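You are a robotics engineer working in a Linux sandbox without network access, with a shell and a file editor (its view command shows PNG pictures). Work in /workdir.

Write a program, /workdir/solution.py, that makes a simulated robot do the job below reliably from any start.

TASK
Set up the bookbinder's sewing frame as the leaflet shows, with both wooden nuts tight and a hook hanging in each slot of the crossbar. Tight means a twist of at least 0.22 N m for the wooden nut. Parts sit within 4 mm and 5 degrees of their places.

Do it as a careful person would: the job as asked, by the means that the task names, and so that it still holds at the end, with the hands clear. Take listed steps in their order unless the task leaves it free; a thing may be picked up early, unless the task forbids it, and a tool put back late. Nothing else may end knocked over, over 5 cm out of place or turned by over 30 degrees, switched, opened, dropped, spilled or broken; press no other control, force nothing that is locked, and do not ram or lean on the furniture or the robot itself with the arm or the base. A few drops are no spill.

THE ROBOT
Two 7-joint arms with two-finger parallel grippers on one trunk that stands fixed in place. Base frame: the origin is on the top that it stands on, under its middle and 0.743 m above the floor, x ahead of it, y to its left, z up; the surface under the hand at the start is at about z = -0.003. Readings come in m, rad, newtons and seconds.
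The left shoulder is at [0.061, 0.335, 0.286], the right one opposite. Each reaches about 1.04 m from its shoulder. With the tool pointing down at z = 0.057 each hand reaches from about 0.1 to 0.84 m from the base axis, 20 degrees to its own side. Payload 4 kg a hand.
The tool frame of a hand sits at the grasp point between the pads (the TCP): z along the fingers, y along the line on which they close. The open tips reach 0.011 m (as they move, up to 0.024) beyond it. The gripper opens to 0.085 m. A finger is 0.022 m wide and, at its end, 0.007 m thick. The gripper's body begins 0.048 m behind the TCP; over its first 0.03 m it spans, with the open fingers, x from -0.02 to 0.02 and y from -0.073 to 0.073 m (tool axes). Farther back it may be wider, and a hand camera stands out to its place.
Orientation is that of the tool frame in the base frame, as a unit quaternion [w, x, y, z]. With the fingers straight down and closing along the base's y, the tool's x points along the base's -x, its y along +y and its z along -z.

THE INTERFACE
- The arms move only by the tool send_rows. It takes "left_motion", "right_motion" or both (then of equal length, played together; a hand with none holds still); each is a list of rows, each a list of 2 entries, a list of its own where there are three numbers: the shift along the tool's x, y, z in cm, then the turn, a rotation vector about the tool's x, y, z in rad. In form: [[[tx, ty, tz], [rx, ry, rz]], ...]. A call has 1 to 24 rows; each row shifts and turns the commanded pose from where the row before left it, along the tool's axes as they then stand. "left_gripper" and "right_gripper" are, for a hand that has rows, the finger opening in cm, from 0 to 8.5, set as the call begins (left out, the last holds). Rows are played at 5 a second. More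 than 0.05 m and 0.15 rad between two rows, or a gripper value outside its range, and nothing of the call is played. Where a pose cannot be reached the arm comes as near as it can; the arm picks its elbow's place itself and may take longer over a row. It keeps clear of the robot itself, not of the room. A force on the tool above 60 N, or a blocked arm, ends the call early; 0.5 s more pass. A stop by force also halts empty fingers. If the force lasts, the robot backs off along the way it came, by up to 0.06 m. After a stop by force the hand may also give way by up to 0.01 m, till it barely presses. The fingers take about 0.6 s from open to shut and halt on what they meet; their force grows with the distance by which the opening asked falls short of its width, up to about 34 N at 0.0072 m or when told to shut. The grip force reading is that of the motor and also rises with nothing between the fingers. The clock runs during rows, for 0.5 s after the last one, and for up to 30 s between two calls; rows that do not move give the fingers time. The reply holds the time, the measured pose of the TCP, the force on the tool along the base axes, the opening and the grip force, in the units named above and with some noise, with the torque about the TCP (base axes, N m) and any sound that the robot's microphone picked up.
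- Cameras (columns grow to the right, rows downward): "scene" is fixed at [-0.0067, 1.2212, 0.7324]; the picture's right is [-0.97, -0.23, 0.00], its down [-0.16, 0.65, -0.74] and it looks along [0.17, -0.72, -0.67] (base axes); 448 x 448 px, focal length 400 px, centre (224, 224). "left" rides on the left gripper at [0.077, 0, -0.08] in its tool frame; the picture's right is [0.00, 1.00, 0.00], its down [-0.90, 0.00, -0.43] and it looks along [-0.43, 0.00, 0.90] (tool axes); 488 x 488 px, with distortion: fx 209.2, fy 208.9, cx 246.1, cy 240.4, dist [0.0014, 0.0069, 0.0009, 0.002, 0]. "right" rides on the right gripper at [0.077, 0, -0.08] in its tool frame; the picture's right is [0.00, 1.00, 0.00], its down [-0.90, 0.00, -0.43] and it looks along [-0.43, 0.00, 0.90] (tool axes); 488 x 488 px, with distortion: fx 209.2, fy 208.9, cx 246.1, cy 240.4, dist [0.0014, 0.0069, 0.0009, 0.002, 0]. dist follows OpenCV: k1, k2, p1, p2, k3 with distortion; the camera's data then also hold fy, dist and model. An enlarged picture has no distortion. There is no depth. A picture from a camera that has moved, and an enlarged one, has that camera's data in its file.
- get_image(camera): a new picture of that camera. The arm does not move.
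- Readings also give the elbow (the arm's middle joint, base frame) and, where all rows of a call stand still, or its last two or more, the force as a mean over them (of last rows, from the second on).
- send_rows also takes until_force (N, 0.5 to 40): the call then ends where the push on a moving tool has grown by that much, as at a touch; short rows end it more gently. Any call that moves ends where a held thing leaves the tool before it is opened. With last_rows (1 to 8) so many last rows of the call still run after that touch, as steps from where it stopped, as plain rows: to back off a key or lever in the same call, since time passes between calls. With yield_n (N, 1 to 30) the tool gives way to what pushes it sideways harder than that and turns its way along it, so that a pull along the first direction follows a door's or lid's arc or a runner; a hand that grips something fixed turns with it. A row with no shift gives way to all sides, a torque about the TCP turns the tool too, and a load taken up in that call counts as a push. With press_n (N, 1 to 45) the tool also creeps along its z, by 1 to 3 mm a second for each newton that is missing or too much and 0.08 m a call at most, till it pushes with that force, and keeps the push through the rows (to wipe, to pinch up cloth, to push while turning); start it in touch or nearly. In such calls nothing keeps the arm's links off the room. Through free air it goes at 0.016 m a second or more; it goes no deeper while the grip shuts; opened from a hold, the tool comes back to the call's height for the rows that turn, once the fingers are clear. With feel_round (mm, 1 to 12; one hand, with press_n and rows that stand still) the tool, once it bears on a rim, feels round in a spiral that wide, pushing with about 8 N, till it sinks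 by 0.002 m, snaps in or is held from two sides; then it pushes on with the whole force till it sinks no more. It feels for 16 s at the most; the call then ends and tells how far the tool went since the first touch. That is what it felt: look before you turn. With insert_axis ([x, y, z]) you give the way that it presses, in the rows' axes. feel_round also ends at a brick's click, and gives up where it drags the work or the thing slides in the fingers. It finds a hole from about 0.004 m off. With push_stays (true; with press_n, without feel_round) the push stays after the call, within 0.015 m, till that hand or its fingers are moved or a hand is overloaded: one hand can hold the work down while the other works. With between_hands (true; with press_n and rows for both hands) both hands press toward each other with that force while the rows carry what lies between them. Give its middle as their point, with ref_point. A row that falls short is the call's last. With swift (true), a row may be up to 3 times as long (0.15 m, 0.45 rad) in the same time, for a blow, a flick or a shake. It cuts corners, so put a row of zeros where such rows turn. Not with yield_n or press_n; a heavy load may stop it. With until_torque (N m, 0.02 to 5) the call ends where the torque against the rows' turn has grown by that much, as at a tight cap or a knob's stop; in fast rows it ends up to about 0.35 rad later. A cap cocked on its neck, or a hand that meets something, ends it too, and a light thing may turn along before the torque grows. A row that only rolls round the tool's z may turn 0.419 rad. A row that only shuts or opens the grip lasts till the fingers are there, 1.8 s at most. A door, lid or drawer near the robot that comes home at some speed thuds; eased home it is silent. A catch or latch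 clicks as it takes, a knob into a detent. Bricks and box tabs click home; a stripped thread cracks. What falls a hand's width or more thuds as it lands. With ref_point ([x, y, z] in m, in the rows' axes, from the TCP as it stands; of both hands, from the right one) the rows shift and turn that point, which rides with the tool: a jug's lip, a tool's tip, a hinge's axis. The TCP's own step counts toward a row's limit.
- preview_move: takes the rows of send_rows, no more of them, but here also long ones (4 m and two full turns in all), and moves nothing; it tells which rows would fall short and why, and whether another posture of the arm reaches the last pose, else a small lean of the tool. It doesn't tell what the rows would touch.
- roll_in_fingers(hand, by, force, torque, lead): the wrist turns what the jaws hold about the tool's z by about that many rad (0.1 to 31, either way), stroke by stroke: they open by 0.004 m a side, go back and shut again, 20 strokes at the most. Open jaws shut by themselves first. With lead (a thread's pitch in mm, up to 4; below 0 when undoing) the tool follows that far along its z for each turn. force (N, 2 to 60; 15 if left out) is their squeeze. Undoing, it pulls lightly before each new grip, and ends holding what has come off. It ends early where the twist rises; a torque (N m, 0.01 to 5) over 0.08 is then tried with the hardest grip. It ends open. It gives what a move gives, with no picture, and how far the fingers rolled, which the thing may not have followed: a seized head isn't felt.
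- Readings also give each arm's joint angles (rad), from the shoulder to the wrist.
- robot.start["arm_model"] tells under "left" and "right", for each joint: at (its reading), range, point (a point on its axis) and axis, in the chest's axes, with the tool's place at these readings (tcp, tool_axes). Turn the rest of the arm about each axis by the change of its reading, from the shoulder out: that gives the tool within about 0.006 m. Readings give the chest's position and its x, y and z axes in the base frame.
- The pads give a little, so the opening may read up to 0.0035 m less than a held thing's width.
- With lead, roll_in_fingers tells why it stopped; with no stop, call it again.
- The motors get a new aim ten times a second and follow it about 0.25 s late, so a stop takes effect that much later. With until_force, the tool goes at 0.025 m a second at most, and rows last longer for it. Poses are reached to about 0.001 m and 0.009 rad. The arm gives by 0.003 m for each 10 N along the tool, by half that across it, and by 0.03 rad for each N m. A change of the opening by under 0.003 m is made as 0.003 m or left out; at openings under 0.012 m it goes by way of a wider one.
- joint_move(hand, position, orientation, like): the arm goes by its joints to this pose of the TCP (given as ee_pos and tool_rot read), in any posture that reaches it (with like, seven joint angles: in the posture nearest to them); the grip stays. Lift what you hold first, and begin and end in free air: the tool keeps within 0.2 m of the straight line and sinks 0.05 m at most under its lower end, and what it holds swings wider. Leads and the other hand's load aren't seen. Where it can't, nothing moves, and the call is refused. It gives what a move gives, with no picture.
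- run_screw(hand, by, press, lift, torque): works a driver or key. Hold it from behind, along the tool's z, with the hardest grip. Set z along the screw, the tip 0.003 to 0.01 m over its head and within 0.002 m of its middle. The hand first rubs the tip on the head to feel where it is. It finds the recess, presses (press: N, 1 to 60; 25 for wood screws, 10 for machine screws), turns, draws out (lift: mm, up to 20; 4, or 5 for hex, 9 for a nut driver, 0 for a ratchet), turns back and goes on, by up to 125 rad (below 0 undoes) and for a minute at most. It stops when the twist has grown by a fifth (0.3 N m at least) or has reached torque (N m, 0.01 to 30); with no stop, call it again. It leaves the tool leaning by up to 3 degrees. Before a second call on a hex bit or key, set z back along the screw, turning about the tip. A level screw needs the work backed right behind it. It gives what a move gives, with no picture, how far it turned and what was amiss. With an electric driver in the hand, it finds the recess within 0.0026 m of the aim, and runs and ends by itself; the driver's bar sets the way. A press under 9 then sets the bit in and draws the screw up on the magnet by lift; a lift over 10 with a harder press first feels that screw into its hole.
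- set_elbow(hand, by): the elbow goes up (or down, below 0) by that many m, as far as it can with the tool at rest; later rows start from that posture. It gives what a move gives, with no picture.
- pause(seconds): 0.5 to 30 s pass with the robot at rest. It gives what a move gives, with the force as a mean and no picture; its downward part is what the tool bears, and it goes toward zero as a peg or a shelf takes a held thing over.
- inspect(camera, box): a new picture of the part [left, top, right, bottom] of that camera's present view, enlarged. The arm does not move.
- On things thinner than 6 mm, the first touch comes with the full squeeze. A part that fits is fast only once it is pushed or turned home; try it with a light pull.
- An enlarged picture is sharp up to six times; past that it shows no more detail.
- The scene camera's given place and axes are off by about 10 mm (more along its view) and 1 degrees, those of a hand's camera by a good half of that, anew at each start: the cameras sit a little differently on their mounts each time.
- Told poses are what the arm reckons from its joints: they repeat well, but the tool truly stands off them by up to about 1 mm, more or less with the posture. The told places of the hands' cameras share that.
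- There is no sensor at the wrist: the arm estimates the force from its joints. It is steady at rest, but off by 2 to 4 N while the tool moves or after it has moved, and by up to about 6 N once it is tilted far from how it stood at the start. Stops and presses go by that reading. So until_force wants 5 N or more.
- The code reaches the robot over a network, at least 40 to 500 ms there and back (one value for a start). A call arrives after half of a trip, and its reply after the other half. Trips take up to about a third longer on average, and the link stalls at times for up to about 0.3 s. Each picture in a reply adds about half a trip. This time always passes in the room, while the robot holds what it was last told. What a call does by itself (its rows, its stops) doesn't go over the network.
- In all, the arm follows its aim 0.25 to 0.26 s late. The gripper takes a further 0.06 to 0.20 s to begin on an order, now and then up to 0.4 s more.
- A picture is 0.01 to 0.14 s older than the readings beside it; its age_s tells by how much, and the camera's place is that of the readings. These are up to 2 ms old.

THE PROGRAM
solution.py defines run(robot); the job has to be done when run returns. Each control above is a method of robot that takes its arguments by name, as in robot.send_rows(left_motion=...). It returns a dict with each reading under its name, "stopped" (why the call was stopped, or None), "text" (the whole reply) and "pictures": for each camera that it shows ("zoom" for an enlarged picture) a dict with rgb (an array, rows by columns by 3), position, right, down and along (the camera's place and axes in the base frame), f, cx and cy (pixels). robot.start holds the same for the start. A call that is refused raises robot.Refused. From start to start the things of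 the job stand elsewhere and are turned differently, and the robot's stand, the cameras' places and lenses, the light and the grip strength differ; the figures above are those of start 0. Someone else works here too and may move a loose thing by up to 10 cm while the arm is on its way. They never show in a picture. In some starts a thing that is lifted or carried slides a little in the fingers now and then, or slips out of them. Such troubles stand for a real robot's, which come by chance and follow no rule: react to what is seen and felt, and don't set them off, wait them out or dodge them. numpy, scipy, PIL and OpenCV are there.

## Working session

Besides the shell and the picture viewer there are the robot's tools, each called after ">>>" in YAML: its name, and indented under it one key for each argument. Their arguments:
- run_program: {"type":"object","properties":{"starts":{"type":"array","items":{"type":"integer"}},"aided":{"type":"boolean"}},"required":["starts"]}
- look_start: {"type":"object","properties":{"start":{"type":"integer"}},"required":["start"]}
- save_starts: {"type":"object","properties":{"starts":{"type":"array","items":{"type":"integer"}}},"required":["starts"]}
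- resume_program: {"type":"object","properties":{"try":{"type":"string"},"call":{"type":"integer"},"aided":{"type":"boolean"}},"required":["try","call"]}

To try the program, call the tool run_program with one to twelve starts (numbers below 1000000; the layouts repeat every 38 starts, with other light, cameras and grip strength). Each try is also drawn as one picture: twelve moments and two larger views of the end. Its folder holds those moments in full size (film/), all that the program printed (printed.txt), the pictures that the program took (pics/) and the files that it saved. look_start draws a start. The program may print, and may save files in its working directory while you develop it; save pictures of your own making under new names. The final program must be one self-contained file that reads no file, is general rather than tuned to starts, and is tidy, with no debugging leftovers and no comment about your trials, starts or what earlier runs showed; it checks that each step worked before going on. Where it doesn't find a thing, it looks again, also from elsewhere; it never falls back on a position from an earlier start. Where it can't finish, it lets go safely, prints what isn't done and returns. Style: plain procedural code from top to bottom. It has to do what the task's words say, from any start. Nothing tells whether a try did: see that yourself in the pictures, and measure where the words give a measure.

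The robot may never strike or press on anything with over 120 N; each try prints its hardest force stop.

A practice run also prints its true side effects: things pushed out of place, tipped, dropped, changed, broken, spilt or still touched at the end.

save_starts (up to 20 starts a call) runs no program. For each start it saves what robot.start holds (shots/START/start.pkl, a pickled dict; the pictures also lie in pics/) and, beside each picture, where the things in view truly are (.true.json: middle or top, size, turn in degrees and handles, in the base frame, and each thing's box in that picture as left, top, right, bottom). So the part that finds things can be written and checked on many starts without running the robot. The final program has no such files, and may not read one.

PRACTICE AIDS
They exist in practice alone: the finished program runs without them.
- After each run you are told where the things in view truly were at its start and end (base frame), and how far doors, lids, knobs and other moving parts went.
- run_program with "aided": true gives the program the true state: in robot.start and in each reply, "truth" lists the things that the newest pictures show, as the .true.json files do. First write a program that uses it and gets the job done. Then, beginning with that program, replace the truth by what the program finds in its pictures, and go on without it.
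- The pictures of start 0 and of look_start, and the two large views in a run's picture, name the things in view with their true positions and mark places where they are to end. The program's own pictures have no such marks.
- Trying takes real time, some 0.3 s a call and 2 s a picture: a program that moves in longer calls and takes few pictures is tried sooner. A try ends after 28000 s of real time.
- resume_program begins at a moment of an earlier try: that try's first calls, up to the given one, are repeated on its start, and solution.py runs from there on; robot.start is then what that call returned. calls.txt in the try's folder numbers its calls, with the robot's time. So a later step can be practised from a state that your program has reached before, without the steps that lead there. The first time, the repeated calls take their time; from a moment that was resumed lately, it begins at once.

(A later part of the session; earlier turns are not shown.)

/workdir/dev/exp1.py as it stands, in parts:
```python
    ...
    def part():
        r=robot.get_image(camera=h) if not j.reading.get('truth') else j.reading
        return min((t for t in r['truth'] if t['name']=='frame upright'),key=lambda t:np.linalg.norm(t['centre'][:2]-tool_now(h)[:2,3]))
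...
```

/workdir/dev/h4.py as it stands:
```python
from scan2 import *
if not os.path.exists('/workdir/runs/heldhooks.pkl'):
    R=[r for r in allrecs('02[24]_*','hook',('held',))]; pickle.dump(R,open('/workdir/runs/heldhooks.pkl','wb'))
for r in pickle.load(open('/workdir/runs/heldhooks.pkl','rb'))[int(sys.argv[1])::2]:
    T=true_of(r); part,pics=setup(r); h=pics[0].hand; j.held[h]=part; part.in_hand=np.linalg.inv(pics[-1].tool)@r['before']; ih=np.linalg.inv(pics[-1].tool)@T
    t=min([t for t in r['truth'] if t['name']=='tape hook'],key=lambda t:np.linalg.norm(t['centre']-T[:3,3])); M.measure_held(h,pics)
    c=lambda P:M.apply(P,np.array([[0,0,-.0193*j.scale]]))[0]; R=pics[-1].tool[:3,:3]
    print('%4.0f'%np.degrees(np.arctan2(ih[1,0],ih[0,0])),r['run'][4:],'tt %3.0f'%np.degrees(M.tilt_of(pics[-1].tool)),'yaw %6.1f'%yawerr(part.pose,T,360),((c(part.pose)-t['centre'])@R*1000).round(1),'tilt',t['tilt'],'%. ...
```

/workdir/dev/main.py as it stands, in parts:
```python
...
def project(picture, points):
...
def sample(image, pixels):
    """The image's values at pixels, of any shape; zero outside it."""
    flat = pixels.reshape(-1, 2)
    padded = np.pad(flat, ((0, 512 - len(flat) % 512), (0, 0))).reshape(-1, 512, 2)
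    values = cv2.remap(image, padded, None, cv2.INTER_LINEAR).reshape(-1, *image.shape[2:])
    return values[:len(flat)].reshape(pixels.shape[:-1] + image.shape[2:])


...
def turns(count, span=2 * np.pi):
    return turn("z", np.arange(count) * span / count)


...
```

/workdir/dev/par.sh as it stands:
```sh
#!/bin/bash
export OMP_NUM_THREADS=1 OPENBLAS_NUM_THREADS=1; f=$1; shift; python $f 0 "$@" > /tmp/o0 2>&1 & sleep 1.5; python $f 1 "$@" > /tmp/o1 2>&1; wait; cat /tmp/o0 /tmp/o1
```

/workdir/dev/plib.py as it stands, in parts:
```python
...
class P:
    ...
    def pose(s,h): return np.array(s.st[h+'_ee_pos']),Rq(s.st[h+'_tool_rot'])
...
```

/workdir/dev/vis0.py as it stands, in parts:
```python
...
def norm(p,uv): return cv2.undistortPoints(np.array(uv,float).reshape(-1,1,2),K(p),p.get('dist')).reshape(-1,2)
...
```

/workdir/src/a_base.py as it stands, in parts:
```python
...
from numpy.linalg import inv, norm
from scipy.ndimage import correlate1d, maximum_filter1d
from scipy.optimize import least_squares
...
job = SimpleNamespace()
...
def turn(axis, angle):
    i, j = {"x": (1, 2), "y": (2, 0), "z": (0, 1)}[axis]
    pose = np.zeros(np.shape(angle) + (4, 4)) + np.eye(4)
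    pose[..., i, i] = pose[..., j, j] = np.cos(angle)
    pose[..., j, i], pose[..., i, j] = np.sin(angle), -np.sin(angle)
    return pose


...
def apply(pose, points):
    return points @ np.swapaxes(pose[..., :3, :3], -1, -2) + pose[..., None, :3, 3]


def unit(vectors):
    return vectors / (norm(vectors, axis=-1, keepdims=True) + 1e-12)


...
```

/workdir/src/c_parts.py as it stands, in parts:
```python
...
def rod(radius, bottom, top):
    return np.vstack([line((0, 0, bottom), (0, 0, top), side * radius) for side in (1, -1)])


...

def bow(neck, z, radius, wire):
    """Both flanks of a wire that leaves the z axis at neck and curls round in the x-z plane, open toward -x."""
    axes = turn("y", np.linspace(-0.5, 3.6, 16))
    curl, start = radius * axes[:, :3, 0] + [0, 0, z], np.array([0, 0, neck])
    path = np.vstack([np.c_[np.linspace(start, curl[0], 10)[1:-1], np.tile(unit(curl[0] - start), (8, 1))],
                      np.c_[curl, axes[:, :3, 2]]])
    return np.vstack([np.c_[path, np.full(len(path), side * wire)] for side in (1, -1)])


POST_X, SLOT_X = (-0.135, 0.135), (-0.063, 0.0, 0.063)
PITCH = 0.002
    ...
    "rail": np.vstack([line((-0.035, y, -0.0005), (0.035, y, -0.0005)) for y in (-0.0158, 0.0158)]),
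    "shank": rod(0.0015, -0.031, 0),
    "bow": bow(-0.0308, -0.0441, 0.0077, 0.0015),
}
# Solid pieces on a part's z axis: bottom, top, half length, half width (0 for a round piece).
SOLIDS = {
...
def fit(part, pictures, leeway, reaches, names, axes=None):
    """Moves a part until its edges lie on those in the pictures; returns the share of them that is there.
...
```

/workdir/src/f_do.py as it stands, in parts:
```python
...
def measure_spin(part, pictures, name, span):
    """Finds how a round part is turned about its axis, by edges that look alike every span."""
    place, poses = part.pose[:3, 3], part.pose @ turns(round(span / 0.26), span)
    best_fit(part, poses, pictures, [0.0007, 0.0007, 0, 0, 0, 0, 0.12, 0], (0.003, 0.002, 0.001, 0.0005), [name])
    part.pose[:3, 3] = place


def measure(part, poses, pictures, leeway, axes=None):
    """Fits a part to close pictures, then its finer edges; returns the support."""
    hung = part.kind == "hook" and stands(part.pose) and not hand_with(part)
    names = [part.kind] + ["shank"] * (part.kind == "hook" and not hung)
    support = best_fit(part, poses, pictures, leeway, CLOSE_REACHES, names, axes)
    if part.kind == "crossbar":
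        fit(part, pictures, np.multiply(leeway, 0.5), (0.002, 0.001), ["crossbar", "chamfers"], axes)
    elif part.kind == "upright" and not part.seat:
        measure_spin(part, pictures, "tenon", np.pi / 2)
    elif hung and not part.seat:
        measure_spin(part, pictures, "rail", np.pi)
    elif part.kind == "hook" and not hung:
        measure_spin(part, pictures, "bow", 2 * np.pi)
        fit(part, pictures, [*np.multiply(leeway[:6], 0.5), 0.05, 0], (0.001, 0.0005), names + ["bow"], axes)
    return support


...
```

View /tmp/a.png

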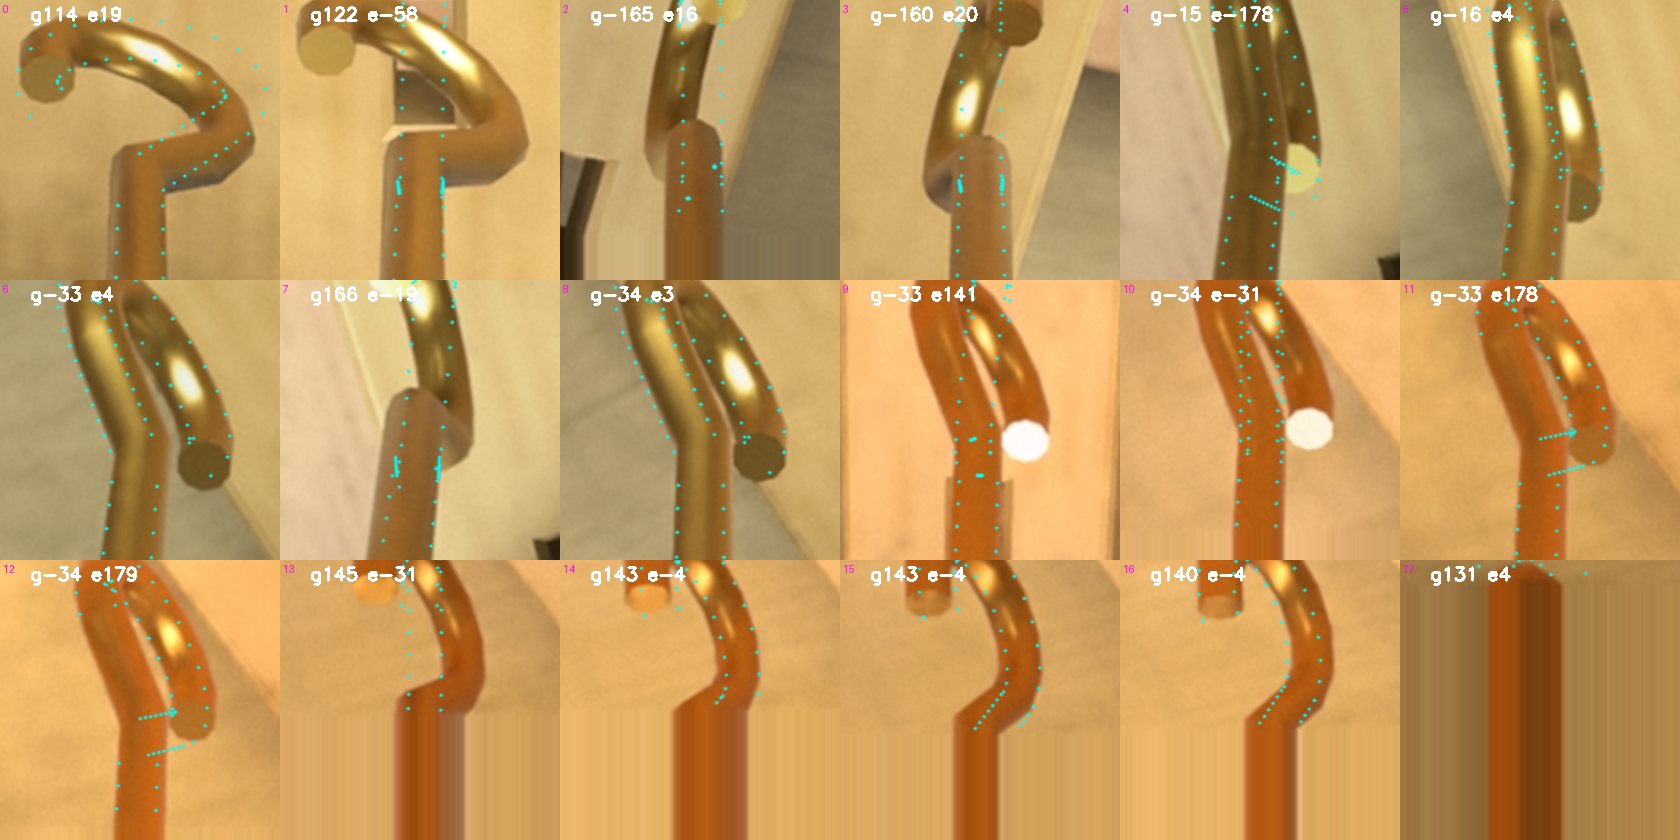

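```bash
cd /workdir && python - <<'E'
p='src/c_parts.py'; s=open(p).read()
old=s[s.index('def bow(neck'):s.index('POST_X, SLOT_X')]
s=s.replace(old,'').replace('    "bow": bow(-0.0308, -0.0441, 0.0077, 0.0015),\n}\n','''}
# The middle line of a hook's wire, from the shank round the bow, which opens toward -x.
WIRE = np.vstack([[0, 0, -0.02], [0, 0, -0.0308], 0.0077 * turn("y", np.linspace(-0.5, 3.7, 12))[:, :3, 0] + [0, 0, -0.0441]])
WIRE_THICKNESS = 0.0032
''').replace("rod(0.0015, -0.031, 0)","rod(0.0016, -0.031, 0)")
open(p,'w').write(s)
p='src/f_do.py'; s=open(p).read()
s=s.replace('''        measure_spin(part, pictures, "bow", 2 * np.pi)
        fit(part, pictures, [*np.multiply(leeway[:6], 0.5), 0.05, 0], (0.001, 0.0005), names + ["bow"], axes)
''','''        measure_bow(part, pictures)
''')
s=s.replace('''def measure(part, poses''','''def measure_bow(part, pictures, size=240, thickness=16, play=6):
    """Finds how a hook is turned about its shank: its wire has to cover what stands out from the background."""
    poses, scores, pixel = part.pose @ turns(360), np.zeros(360), WIRE_THICKNESS * job.scale / thickness
    wires = apply(poses, WIRE * job.scale)
    middle, span = wires.mean((0, 1)), (np.arange(size) - size / 2) * pixel
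    for picture in pictures:
        eye = picture.pose[:3, 3]
        sight = middle - eye
        across = unit(np.cross(part.pose[:3, 2], sight))
        axes = np.stack([across, np.cross(unit(sight), across)])
        pixels = project(picture, middle + span[:, None] * axes[0] + span[:, None, None] * axes[1])
        patch = np.uint8(np.clip(80 * (sample(picture.log, pixels) - 2.45), 0, 255))
        contrast = np.clip(norm(cv2.absdiff(patch, cv2.medianBlur(patch, 5 * thickness + 1)), axis=-1) / 16 - 1, -1, 1)
        contrast = np.float32(contrast * sample(picture.past_palm, pixels))
        outlines = ((wires - eye) @ axes.T) * (sight @ sight) / ((wires - eye) @ sight)[..., None] / pixel + size / 2 - play
        for k, points in enumerate(outlines):
            mask = cv2.polylines(np.zeros((size - 2 * play,) * 2, np.uint8), [np.int32(16 * points)], False, 255, thickness - 1, cv2.LINE_AA, 4)
            scores[k] += cv2.matchTemplate(contrast, np.float32(mask), cv2.TM_CCORR).max()
    part.pose = poses[gaussian_filter1d(scores, 2, mode="wrap").argmax()]


def measure(part, poses''')
s=s.replace("        measure_bow(part, pictures)\n","        measure_bow(part, [picture for picture in pictures if picture.focal[0] > 2 * pictures[0].focal[0]])\n")
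open(p,'w').write(s)
p='src/a_base.py'; s=open(p).read()
s=s.replace("import correlate1d, maximum_filter1d","import correlate1d, gaussian_filter1d, maximum_filter1d"); open(p,'w').write(s)
E
cd dev; time ./par.sh h4.py | sort -n | awk '{printf "%-68s%s", $0, (NR%2?"":"\n")}'
```

```text
-179 start12 tt   0 yaw  178.8 [ 0.6 -0.3 -0.8] tilt 0 0.8          -165 start15 tt  -9 yaw  173.1 [ 1.1  0.2 -0.5] tilt 0 2.4          
-160 start15 tt  -0 yaw   -0.1 [-0.2 -0.6  0.4] tilt 0 0.5           -34 start15 tt   0 yaw   -0.2 [-0.2  0.1  0.8] tilt 0 0.7          
 -34 start18 tt  -8 yaw   -0.1 [-1.5 -0.3  1.6] tilt 0 0.1           -34 start18 tt  -8 yaw   -0.4 [-2.8 -0.1  0.4] tilt 0 2.2          
 -33 start15 tt   0 yaw   -0.2 [-0.4 -0.8  0.6] tilt 0 0.8           -33 start18 tt  -6 yaw   -0.1 [-2.4 -0.   1.4] tilt 2 0.4          
 -33 start18 tt  -6 yaw   -0.2 [1.2 0.4 0.3] tilt 2 4.1              -33 start18 tt  -6 yaw   -0.8 [-0.2 -0.9 -0.4] tilt 3 1.9          
 -33 start18 tt  -7 yaw   -1.0 [ 0.9 -0.1  0.8] tilt 1 2.0           -33 start18 tt  -8 yaw    0.1 [-0.7  0.2  1.4] tilt 0 0.6          
 -33 start18 tt  -8 yaw   -0.0 [-0.5 -0.2  0.4] tilt 1 0.6           -33 start18 tt  -8 yaw   -0.1 [-0.6  0.4  0.6] tilt 1 0.8          
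 -33 start18 tt  -9 yaw    0.1 [-1.1  0.3 -0.5] tilt 0 1.5           -16 start15 tt   1 yaw    3.8 [ 0.2 -0.2  0.4] tilt 1 2.2          
 -15 start15 tt  -0 yaw    4.0 [-1.3 -0.5 -0. ] tilt 0 2.6           -14 start9 tt   0 yaw    3.0 [-0.7 -0.3  2.6] tilt 0 0.5           
 -13 start9 tt  -0 yaw    3.0 [ 0.9 -0.1  1. ] tilt 0 1.7            -12 start19 tt  -4 yaw    2.6 [-0.6 -0.1  0.1] tilt 7 6.8          
 -12 start19 tt  -9 yaw    4.4 [-2.5 -0.6  0.5] tilt 1 4.2           -12 start19 tt -11 yaw    3.3 [-0.5 -0.4  0.2] tilt 1 0.6          
  -0 start12 tt  -0 yaw   -2.2 [-0.2  0.2 -0.3] tilt 0 0.2             1 start15 tt  -0 yaw    2.9 [-0.4 -0.4 -0.1] tilt 0 0.7          
   5 start15 tt   2 yaw   -4.2 [-0.5 -0.7 -0. ] tilt 2 1.7             6 start15 tt   0 yaw    3.7 [-0.4 -1.  -0.5] tilt 0 1.7          
   8 start15 tt   0 yaw   -3.0 [-0.1  0.5  0.1] tilt 0 1.0             9 start15 tt   3 yaw   -2.8 [ 0.2 -0.7  0.2] tilt 3 3.3          
   9 start15 tt  -0 yaw   -2.2 [-0.9 -1.   0.3] tilt 0 1.3            10 start15 tt   2 yaw   -3.8 [-0.5 -1.   0.6] tilt 2 3.3          
  10 start15 tt  -0 yaw   -2.0 [-1.1 -0.2  0.4] tilt 0 0.6            11 start9 tt   0 yaw   -6.9 [-0.7 -0.2  1.3] tilt 0 0.2           
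  13 start15 tt  -8 yaw   31.2 [-2.1 -1.   0.5] tilt 0 3.2            16 start9 tt  -0 yaw   -4.0 [ 0.2 -0.4  2.1] tilt 0 1.8           
  18 start9 tt   0 yaw   -2.7 [ 0.9 -0.1  1.9] tilt 0 1.5             19 start9 tt   1 yaw   -2.0 [-1.8  0.1  2. ] tilt 1 0.8           
 114 start15 tt  -0 yaw   -1.1 [ 0.7 -0.1  0.6] tilt 0 1.5           122 start15 tt  11 yaw   -0.6 [-0.7 -0.2  1.6] tilt 10 10.4        
 131 start18 tt -53 yaw  -15.0 [ 3.5 -0.3 -5.4] tilt 4 4.0           134 start18 tt -48 yaw   -3.9 [ 0.9  0.  -2.4] tilt 7 8.8          
 138 start18 tt -40 yaw   -1.0 [ 0.2 -0.1 -0.6] tilt 8 7.8           140 start18 tt -34 yaw   -0.9 [-0.8  0.  -0.2] tilt 7 6.9          
 143 start18 tt -29 yaw   -0.3 [-2.1 -0.2  0.6] tilt 3 0.6           143 start18 tt -30 yaw   -0.8 [-1.2 -0.1  0.7] tilt 6 4.9          
 145 start18 tt -24 yaw    0.1 [-1.9 -0.5  1.4] tilt 5 2.6           145 start18 tt -26 yaw    0.4 [-2.2 -0.7  1.3] tilt 0 1.3          
 146 start18 tt -26 yaw    0.4 [ 0.   0.2 -0.1] tilt 0 0.4           164 start9 tt  -0 yaw    1.1 [-0.7 -0.7  1.9] tilt 0 0.9           
 165 start9 tt  -0 yaw    1.1 [-1.3 -0.7  2.7] tilt 0 1.4            165 start9 tt  -0 yaw -179.9 [-0.  -0.7  1.9] tilt 0 1.2           
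 165 start9 tt  -2 yaw -178.2 [-1.5  0.4  3.2] tilt 2 1.5            166 start15 tt   0 yaw   -0.0 [-0.8 -0.2 -0.7] tilt 0 2.1          
 167 start9 tt  -0 yaw -179.3 [ 0.2 -0.2  1.7] tilt 0 2.0            177 start15 tt   0 yaw    1.0 [-0.4 -0.6  0. ] tilt 0 1.0          
 179 start16 tt -26 yaw  165.1 [-0.3 -0.  -0.2] tilt 0 1.0           180 start12 tt   0 yaw  178.8 [ 0.3 -0.3 -0.9] tilt 0 0.6          
 180 start15 tt  -0 yaw  179.9 [-0.8 -0.4 -0.9] tilt 0 1.1           180 start16 tt -17 yaw -168.4 [ 1.6 -1.1 -1.7] tilt 0 1.4          
real	1m31.236s
user	2m56.549s
sys	0m0.483s
```

```bash
cd /workdir && wc -l src/*.py && cat src/a_base.py
```

```text
  300 src/a_base.py
  247 src/b_see.py
  175 src/c_parts.py
  248 src/d_find.py
  122 src/e_plan.py
  336 src/f_do.py
 1428 total
"""Sets up the bookbinder's sewing frame: uprights, crossbar, nuts, hooks.

The hand cameras are calibrated and the table is mapped first. Each part is then found, measured
from close by, picked up, measured again in the hand, lowered onto its seat by feel and checked.
Lengths are in m and angles in rad; a pose is a 4 x 4 matrix, in the base frame unless said otherwise.
"""
from types import SimpleNamespace

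import cv2
import numpy as np
from numpy.linalg import inv, norm
from scipy.ndimage import correlate1d, gaussian_filter1d, maximum_filter1d
from scipy.optimize import least_squares
from scipy.spatial import ConvexHull, cKDTree
from scipy.spatial.transform import Rotation

SIDE = {"left": 1, "right": -1}
OTHER = {"left": "right", "right": "left"}
SHOULDER = {hand: np.array([0.06, 0.33 * side, 0.2858]) for hand, side in SIDE.items()}
UPPER_ARM, FOREARM, WRIST = 0.4208, 0.3144, 0.3095
JOINT_LOW = np.array([-3.05, -2.19, -3.05, 0.2, -3.05, 0.1, -3.05])
JOINT_HIGH = np.array([3.05, 2.19, 3.05, 2.53, 3.05, 2.04, 3.05])
WIDE_OPEN = 0.085
SPARE = 0.016  # how much wider than a part the fingers come down on it
PAD = 0.01  # from the finger tips back to where they hold a part
HOVER = 0.07
SURVEY_HEIGHT = 0.42
VOXEL, CELL = 0.01, 0.002
STILL = [[0, 0, 0], [0, 0, 0]]

job = SimpleNamespace()


class Trouble(Exception):
    """A step did not go as it should."""


# ---------------------------------------------------------------- poses

def shift(x=0.0, y=0.0, z=0.0):
    offset = np.stack(np.broadcast_arrays(x, y, z), -1)
    pose = np.zeros(offset.shape[:-1] + (4, 4)) + np.eye(4)
    pose[..., :3, 3] = offset
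    return pose


def turn(axis, angle):
    i, j = {"x": (1, 2), "y": (2, 0), "z": (0, 1)}[axis]
    pose = np.zeros(np.shape(angle) + (4, 4)) + np.eye(4)
    pose[..., i, i] = pose[..., j, j] = np.cos(angle)
    pose[..., j, i], pose[..., i, j] = np.sin(angle), -np.sin(angle)
    return pose


def motion(step):
    """The pose that shifts by step[:3] and turns by the rotation vector step[3:6]."""
    pose = shift(*step[:3])
    pose[:3, :3] = Rotation.from_rotvec(step[3:6]).as_matrix()
    return pose


def rotation_vector(pose):
    return Rotation.from_matrix(pose[..., :3, :3]).as_rotvec()


def downward(yaw=0.0, tilt=0.0):
    """Fingers down, leaning by tilt toward the camera's side."""
    return turn("z", yaw) @ turn("y", np.pi + tilt)


def apply(pose, points):
    return points @ np.swapaxes(pose[..., :3, :3], -1, -2) + pose[..., None, :3, 3]


def unit(vectors):
    return vectors / (norm(vectors, axis=-1, keepdims=True) + 1e-12)


def grid(*axes):
    return np.stack(np.meshgrid(*axes, indexing="ij"), -1).reshape(-1, len(axes))


# ---------------------------------------------------------------- the arms' shape

def links(hand, joints):
    """Elbow, wrist and tool pose at these joint angles."""
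    side = SIDE[hand]
    a = np.moveaxis(joints * [-side, 1, side, 1, side, 1, side], -1, 0)
    elbow = shift(*SHOULDER[hand]) @ turn("z", a[0]) @ turn("y", a[1]) @ shift(z=UPPER_ARM)
    wrist = elbow @ turn("z", a[2]) @ turn("y", a[3]) @ shift(z=FOREARM)
    tool = wrist @ turn("z", a[4]) @ turn("y", a[5]) @ turn("z", a[6] + np.pi) @ shift(z=WRIST)
    return elbow[..., :3, 3], wrist[..., :3, 3], tool


def posture(hand, tool):
    """Joint angles for a tool pose with the elbow up; out of reach gives a straight elbow."""
    wrist = tool[..., :3, 3] - WRIST * tool[..., :3, 2] - SHOULDER[hand]
    span = norm(wrist, axis=-1)
    azimuth = np.arctan2(wrist[..., 1], wrist[..., 0])
    bend = np.arccos(np.clip((span**2 - UPPER_ARM**2 - FOREARM**2) / (2 * UPPER_ARM * FOREARM), -1, 1))
    lean = np.arccos(wrist[..., 2] / span) - np.arctan2(FOREARM * np.sin(bend), UPPER_ARM + FOREARM * np.cos(bend))
    rest = turn("y", -lean - bend) @ turn("z", -azimuth) @ tool @ turn("z", np.pi)
    joints = np.stack([-azimuth, lean, 0 * lean, bend, np.arctan2(rest[..., 1, 2], rest[..., 0, 2]),
                       np.arccos(np.clip(rest[..., 2, 2], -1, 1)), np.arctan2(rest[..., 2, 1], -rest[..., 2, 0])], -1)
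    side = SIDE[hand]
    return joints * [side, 1, 1, 1, side, 1, side]


def station(hand, azimuth, radius, height, roll, tilt=0.0):
    """A tool pose in polar terms about the arm's base; azimuth and roll count toward the arm's own side."""
    side = SIDE[hand]
    return (shift(*SHOULDER[hand][:2]) @ turn("z", side * azimuth) @ shift(radius, 0, height)
            @ downward(np.pi + side * roll, tilt))


def polar(hand, tool):
    x, y = tool[:2, 3] - SHOULDER[hand][:2]
    return SIDE[hand] * np.arctan2(y, x), np.hypot(x, y)


def tip_length(opening):
    """How far the finger tips reach beyond the TCP."""
    return np.interp(opening, [0, 0.04, 0.06, WIDE_OPEN], [0.024, 0.0225, 0.019, 0.011])


def finger_balls(opening):
    """Balls (x, y, z, radius) that fill the fingers and the palm, in the tool frame."""
    half, tip = opening / 2, tip_length(opening)
    finger = np.array([[0, half + 0.005, tip - 0.009, 0.011], [0, half + 0.008, tip - 0.026, 0.014],
                       [0, half + 0.012, tip - 0.047, 0.019], [0, 0.038 + 0.3 * half, -0.06, 0.022],
                       [0, 0.033, -0.082, 0.027]])
    return np.vstack([finger, finger * [1, -1, 1, 1], [0, 0, -0.077, 0.029]])


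HAND_BALLS = np.array([[0.083, 0, -0.092, 0.026], [0.05, 0, -0.105, 0.026], [-0.046, 0, -0.105, 0.028],
                       [0.058, 0.025, -0.155, 0.028], [0.058, -0.025, -0.155, 0.028], [0, 0, -0.11, 0.042],
                       [0, 0, -0.16, 0.046], [0, 0, -0.21, 0.046], [0, 0, -0.26, 0.046], [0, 0, -0.31, 0.058]])
TRUNK_BALLS = np.array([[*SHOULDER[hand][:2], z, 0.05] for hand in SIDE for z in (0.03, 0.08, 0.13, 0.18, 0.23)]
                       + [[*SHOULDER[hand], 0.065] for hand in SIDE]
                       + [[0, 0, 0.02, 0.055], [0.05, 0, 0.1, 0.035], [-0.05, 0, 0.1, 0.035]]
                       + [[0, 0, z, 0.035] for z in np.arange(0.1, 1.0, 0.05)])


def moved(pose, balls):
    centres = apply(pose, balls[:, :3])
    return np.concatenate([centres, np.broadcast_to(balls[:, 3:], centres.shape[:-1] + (1,))], -1)


def arm_balls(hand, joints, opening, load=np.zeros((0, 4))):
    """Balls that fill the hand, its load (given in the tool frame) and the arm."""
    elbow, wrist, tool = links(hand, joints)
    centres = np.stack([SHOULDER[hand] + (elbow - SHOULDER[hand]) * t for t in (0.4, 0.6, 0.8, 1.0)]
                       + [elbow + (wrist - elbow) * t for t in (0.25, 0.5, 0.75)], -2)
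    arm = np.concatenate([centres, np.full(centres.shape[:-1] + (1,), 0.055)], -1)
    return np.concatenate([moved(tool, np.vstack([finger_balls(opening), HAND_BALLS, load])), arm], -2)


# ---------------------------------------------------------------- moving

def joints_now(hand):
    return np.array(job.reading[hand + "_joint angles"])


def tool_now(hand):
    w, x, y, z = job.reading[hand + "_tool_rot"]
    return motion([*job.reading[hand + "_ee_pos"], *Rotation.from_quat([x, y, z, w]).as_rotvec()])


def opening_now(hand):
    return float(np.clip(job.reading[hand + "_grip_width"], 0, WIDE_OPEN))


def note_move(hand, reading):
    """Takes in the reply to a move and checks that a held part is still there; tells whether the move ended early."""
    job.reading, part = reading, job.held[hand]
    if reading["stopped"]:
        job.aim[hand] = tool_now(hand)
    if part:
        part.pose = tool_now(hand) @ part.in_hand
        if opening_now(hand) < part.width / 2:
            lose(part)
            raise Trouble(f"the {part.kind} slipped out of the fingers")
    return bool(reading["stopped"])


def play(hand, rows, **options):
    return note_move(hand, job.robot.send_rows(**{hand + "_motion": rows}, **options))


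def follow(hand, poses, **options):
    """Moves the tool through these poses, a row each; tells whether it was stopped on the way."""
    steps = inv([job.aim[hand], *poses[:-1]]) @ poses
    rows = np.stack([100 * steps[:, :3, 3], rotation_vector(steps)], 1).tolist()
    job.aim[hand] = poses[-1]
    return any(play(hand, rows[k:k + 24], **options) for k in range(0, len(rows), 24))


def slide(hand, goal, step=0.025, **options):
    """Moves the tool straight to goal; tells whether it was stopped on the way."""
    start = job.aim[hand]
    way, spin = goal[:3, 3] - start[:3, 3], rotation_vector(inv(start) @ goal)
    shares = np.linspace(0, 1, int(max(norm(way) / step, norm(spin) / 0.12)) + 2)[1:]
    return follow(hand, [shift(*way * share) @ start @ motion([0, 0, 0, *spin * share]) for share in shares], **options)


def set_grip(hand, opening):
    play(hand, [STILL], **{hand + "_gripper": 100 * min(opening, WIDE_OPEN)})


def swing(hand, joints, splits=3):
    """Moves by the joints into this posture; a move that the arm refuses is made in halves."""
    goal = links(hand, joints)[2]
    x, y, z, w = Rotation.from_matrix(goal[:3, :3]).as_quat()
    try:
        reading = job.robot.joint_move(hand=hand, position=goal[:3, 3].tolist(), orientation=[w, x, y, z], like=joints.tolist())
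    except job.robot.Refused as refusal:
        if not splits:
            raise Trouble(f"the {hand} arm refused a move: {refusal}")
        for part_way in (posture(hand, job.aim[hand]) + joints) / 2, joints:
            swing(hand, part_way, splits - 1)
        return
    job.aim[hand] = goal
    if note_move(hand, reading):
        raise Trouble(f"the {hand} arm was stopped: {reading['stopped']}")


def crowding(hand, joints, opening, margin, load=np.zeros((0, 4)), skip=(), both_arms=True):
    """A cost for coming within margin of anything or near a joint's limit; infinite where it would touch."""
    slack = np.minimum(joints - JOINT_LOW, JOINT_HIGH - joints)
    cost = np.where(slack.min(-1) > 0, (np.maximum(1 - slack / 0.25, 0) ** 2).sum(-1), np.inf)
    possible = np.isfinite(cost)
    balls = arm_balls(hand, joints[possible], opening, load)
    centres, radii = balls[..., :3], balls[..., 3]
    others = [TRUNK_BALLS] + [part_balls(part) for part in job.parts if not any(part is other for other in skip)]
    if both_arms:
        others.append(arm_balls(OTHER[hand], joints_now(OTHER[hand]), opening_now(OTHER[hand])))
    distance = job.obstacles.query(centres, distance_upper_bound=margin + 0.06)[0] + VOXEL / 2
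    for group in others:
        for radius in np.unique(group[:, 3]):
            tree = cKDTree(group[group[:, 3] == radius, :3])
            distance = np.minimum(distance, tree.query(centres, distance_upper_bound=margin + 0.13)[0] - radius)
    walls = -(centres[..., :2] @ job.room[:, :2].T + job.room[:, 2]).max(-1)
    gaps = np.minimum(np.minimum(distance, walls), centres[..., 2] - job.table + 0.004) - radii
    cost[possible] += np.where(gaps.min(-1) > -0.004, (np.maximum(1 - gaps / margin, 0) ** 3).sum(-1), np.inf)
    return cost


def find_way(hand, goal):
    """Postures to pass on the way to goal, at most two, and the goal's own; None if no way is free."""
    def exits(tool):
        azimuth, radius = polar(hand, tool)
        outward = turn("z", SIDE[hand] * azimuth)[:3, 0]
        steps = [outward * (r - radius) + [0, 0, z - tool[2, 3]]
                 for r in (radius, 0.28, 0.42, 0.55) for z in (tool[2, 3], tool[2, 3] + 0.07, 0.33, 0.42, 0.5)]
        return posture(hand, shift(*np.transpose(steps)) @ tool)

    def leg_cost(first, last):
        first, last = np.broadcast_arrays(first, last)
        path = first[..., None, :] + (last - first)[..., None, :] * np.linspace(0.04, 1, 25)[:, None]
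        length = norm(np.diff(links(hand, path)[2][..., :3, 3], axis=-2), axis=-1).sum(-1)
        crowd = crowding(hand, path, opening_now(hand), 0.09, load_balls(hand), skip=[job.held[hand]]).mean(-1)
        return np.where(np.abs(last - first).max(-1) < 1e-6, 0, 0.2 + length + 8 * crowd * (length + 0.05))

    starts, ends = exits(job.aim[hand]), exits(goal)
    cost = leg_cost(starts[0], starts)[:, None] + leg_cost(starts[:, None], ends) + leg_cost(ends, ends[0])
    i, j = np.unravel_index(cost.argmin(), cost.shape)
    return [starts[0], starts[i], ends[j], ends[0]] if np.isfinite(cost[i, j]) else None


def travel(hand, goal):
    job.parked[hand] = False
    way = find_way(hand, goal)
    if way is None:
        raise Trouble(f"the {hand} arm finds no free way")
    for first, last in zip(way, way[1:]):
        change = np.abs(last - first)
        if change.max() > 1e-6:
            for joints in np.linspace(first, last, 2 + int(change[:6].max() / 1.1))[1:]:
                swing(hand, joints)


def park(hand):
    """Takes the arm high up and as far to its own side as the room allows."""
    if job.parked[hand]:
        return
    options = grid(np.arange(-0.3, 1.7, 0.15), [0.3, 0.45])
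    poses = station(hand, *options.T, SURVEY_HEIGHT, np.clip(-joints_now(hand)[6], -2.4, 2.4))
    cost = crowding(hand, posture(hand, poses), opening_now(hand), 0.09) - options @ [1, 1]
    if norm(poses[cost.argmin(), :3, 3] - job.aim[hand][:3, 3]) > 0.1:
        travel(hand, poses[cost.argmin()])
    job.parked[hand] = True


def load_balls(hand):
    part = job.held[hand]
    return np.zeros((0, 4)) if part is None else moved(part.in_hand @ inv(part.pose), part_balls(part))


def hand_with(part):
    return next((hand for hand in SIDE if job.held[hand] is part), None)
```

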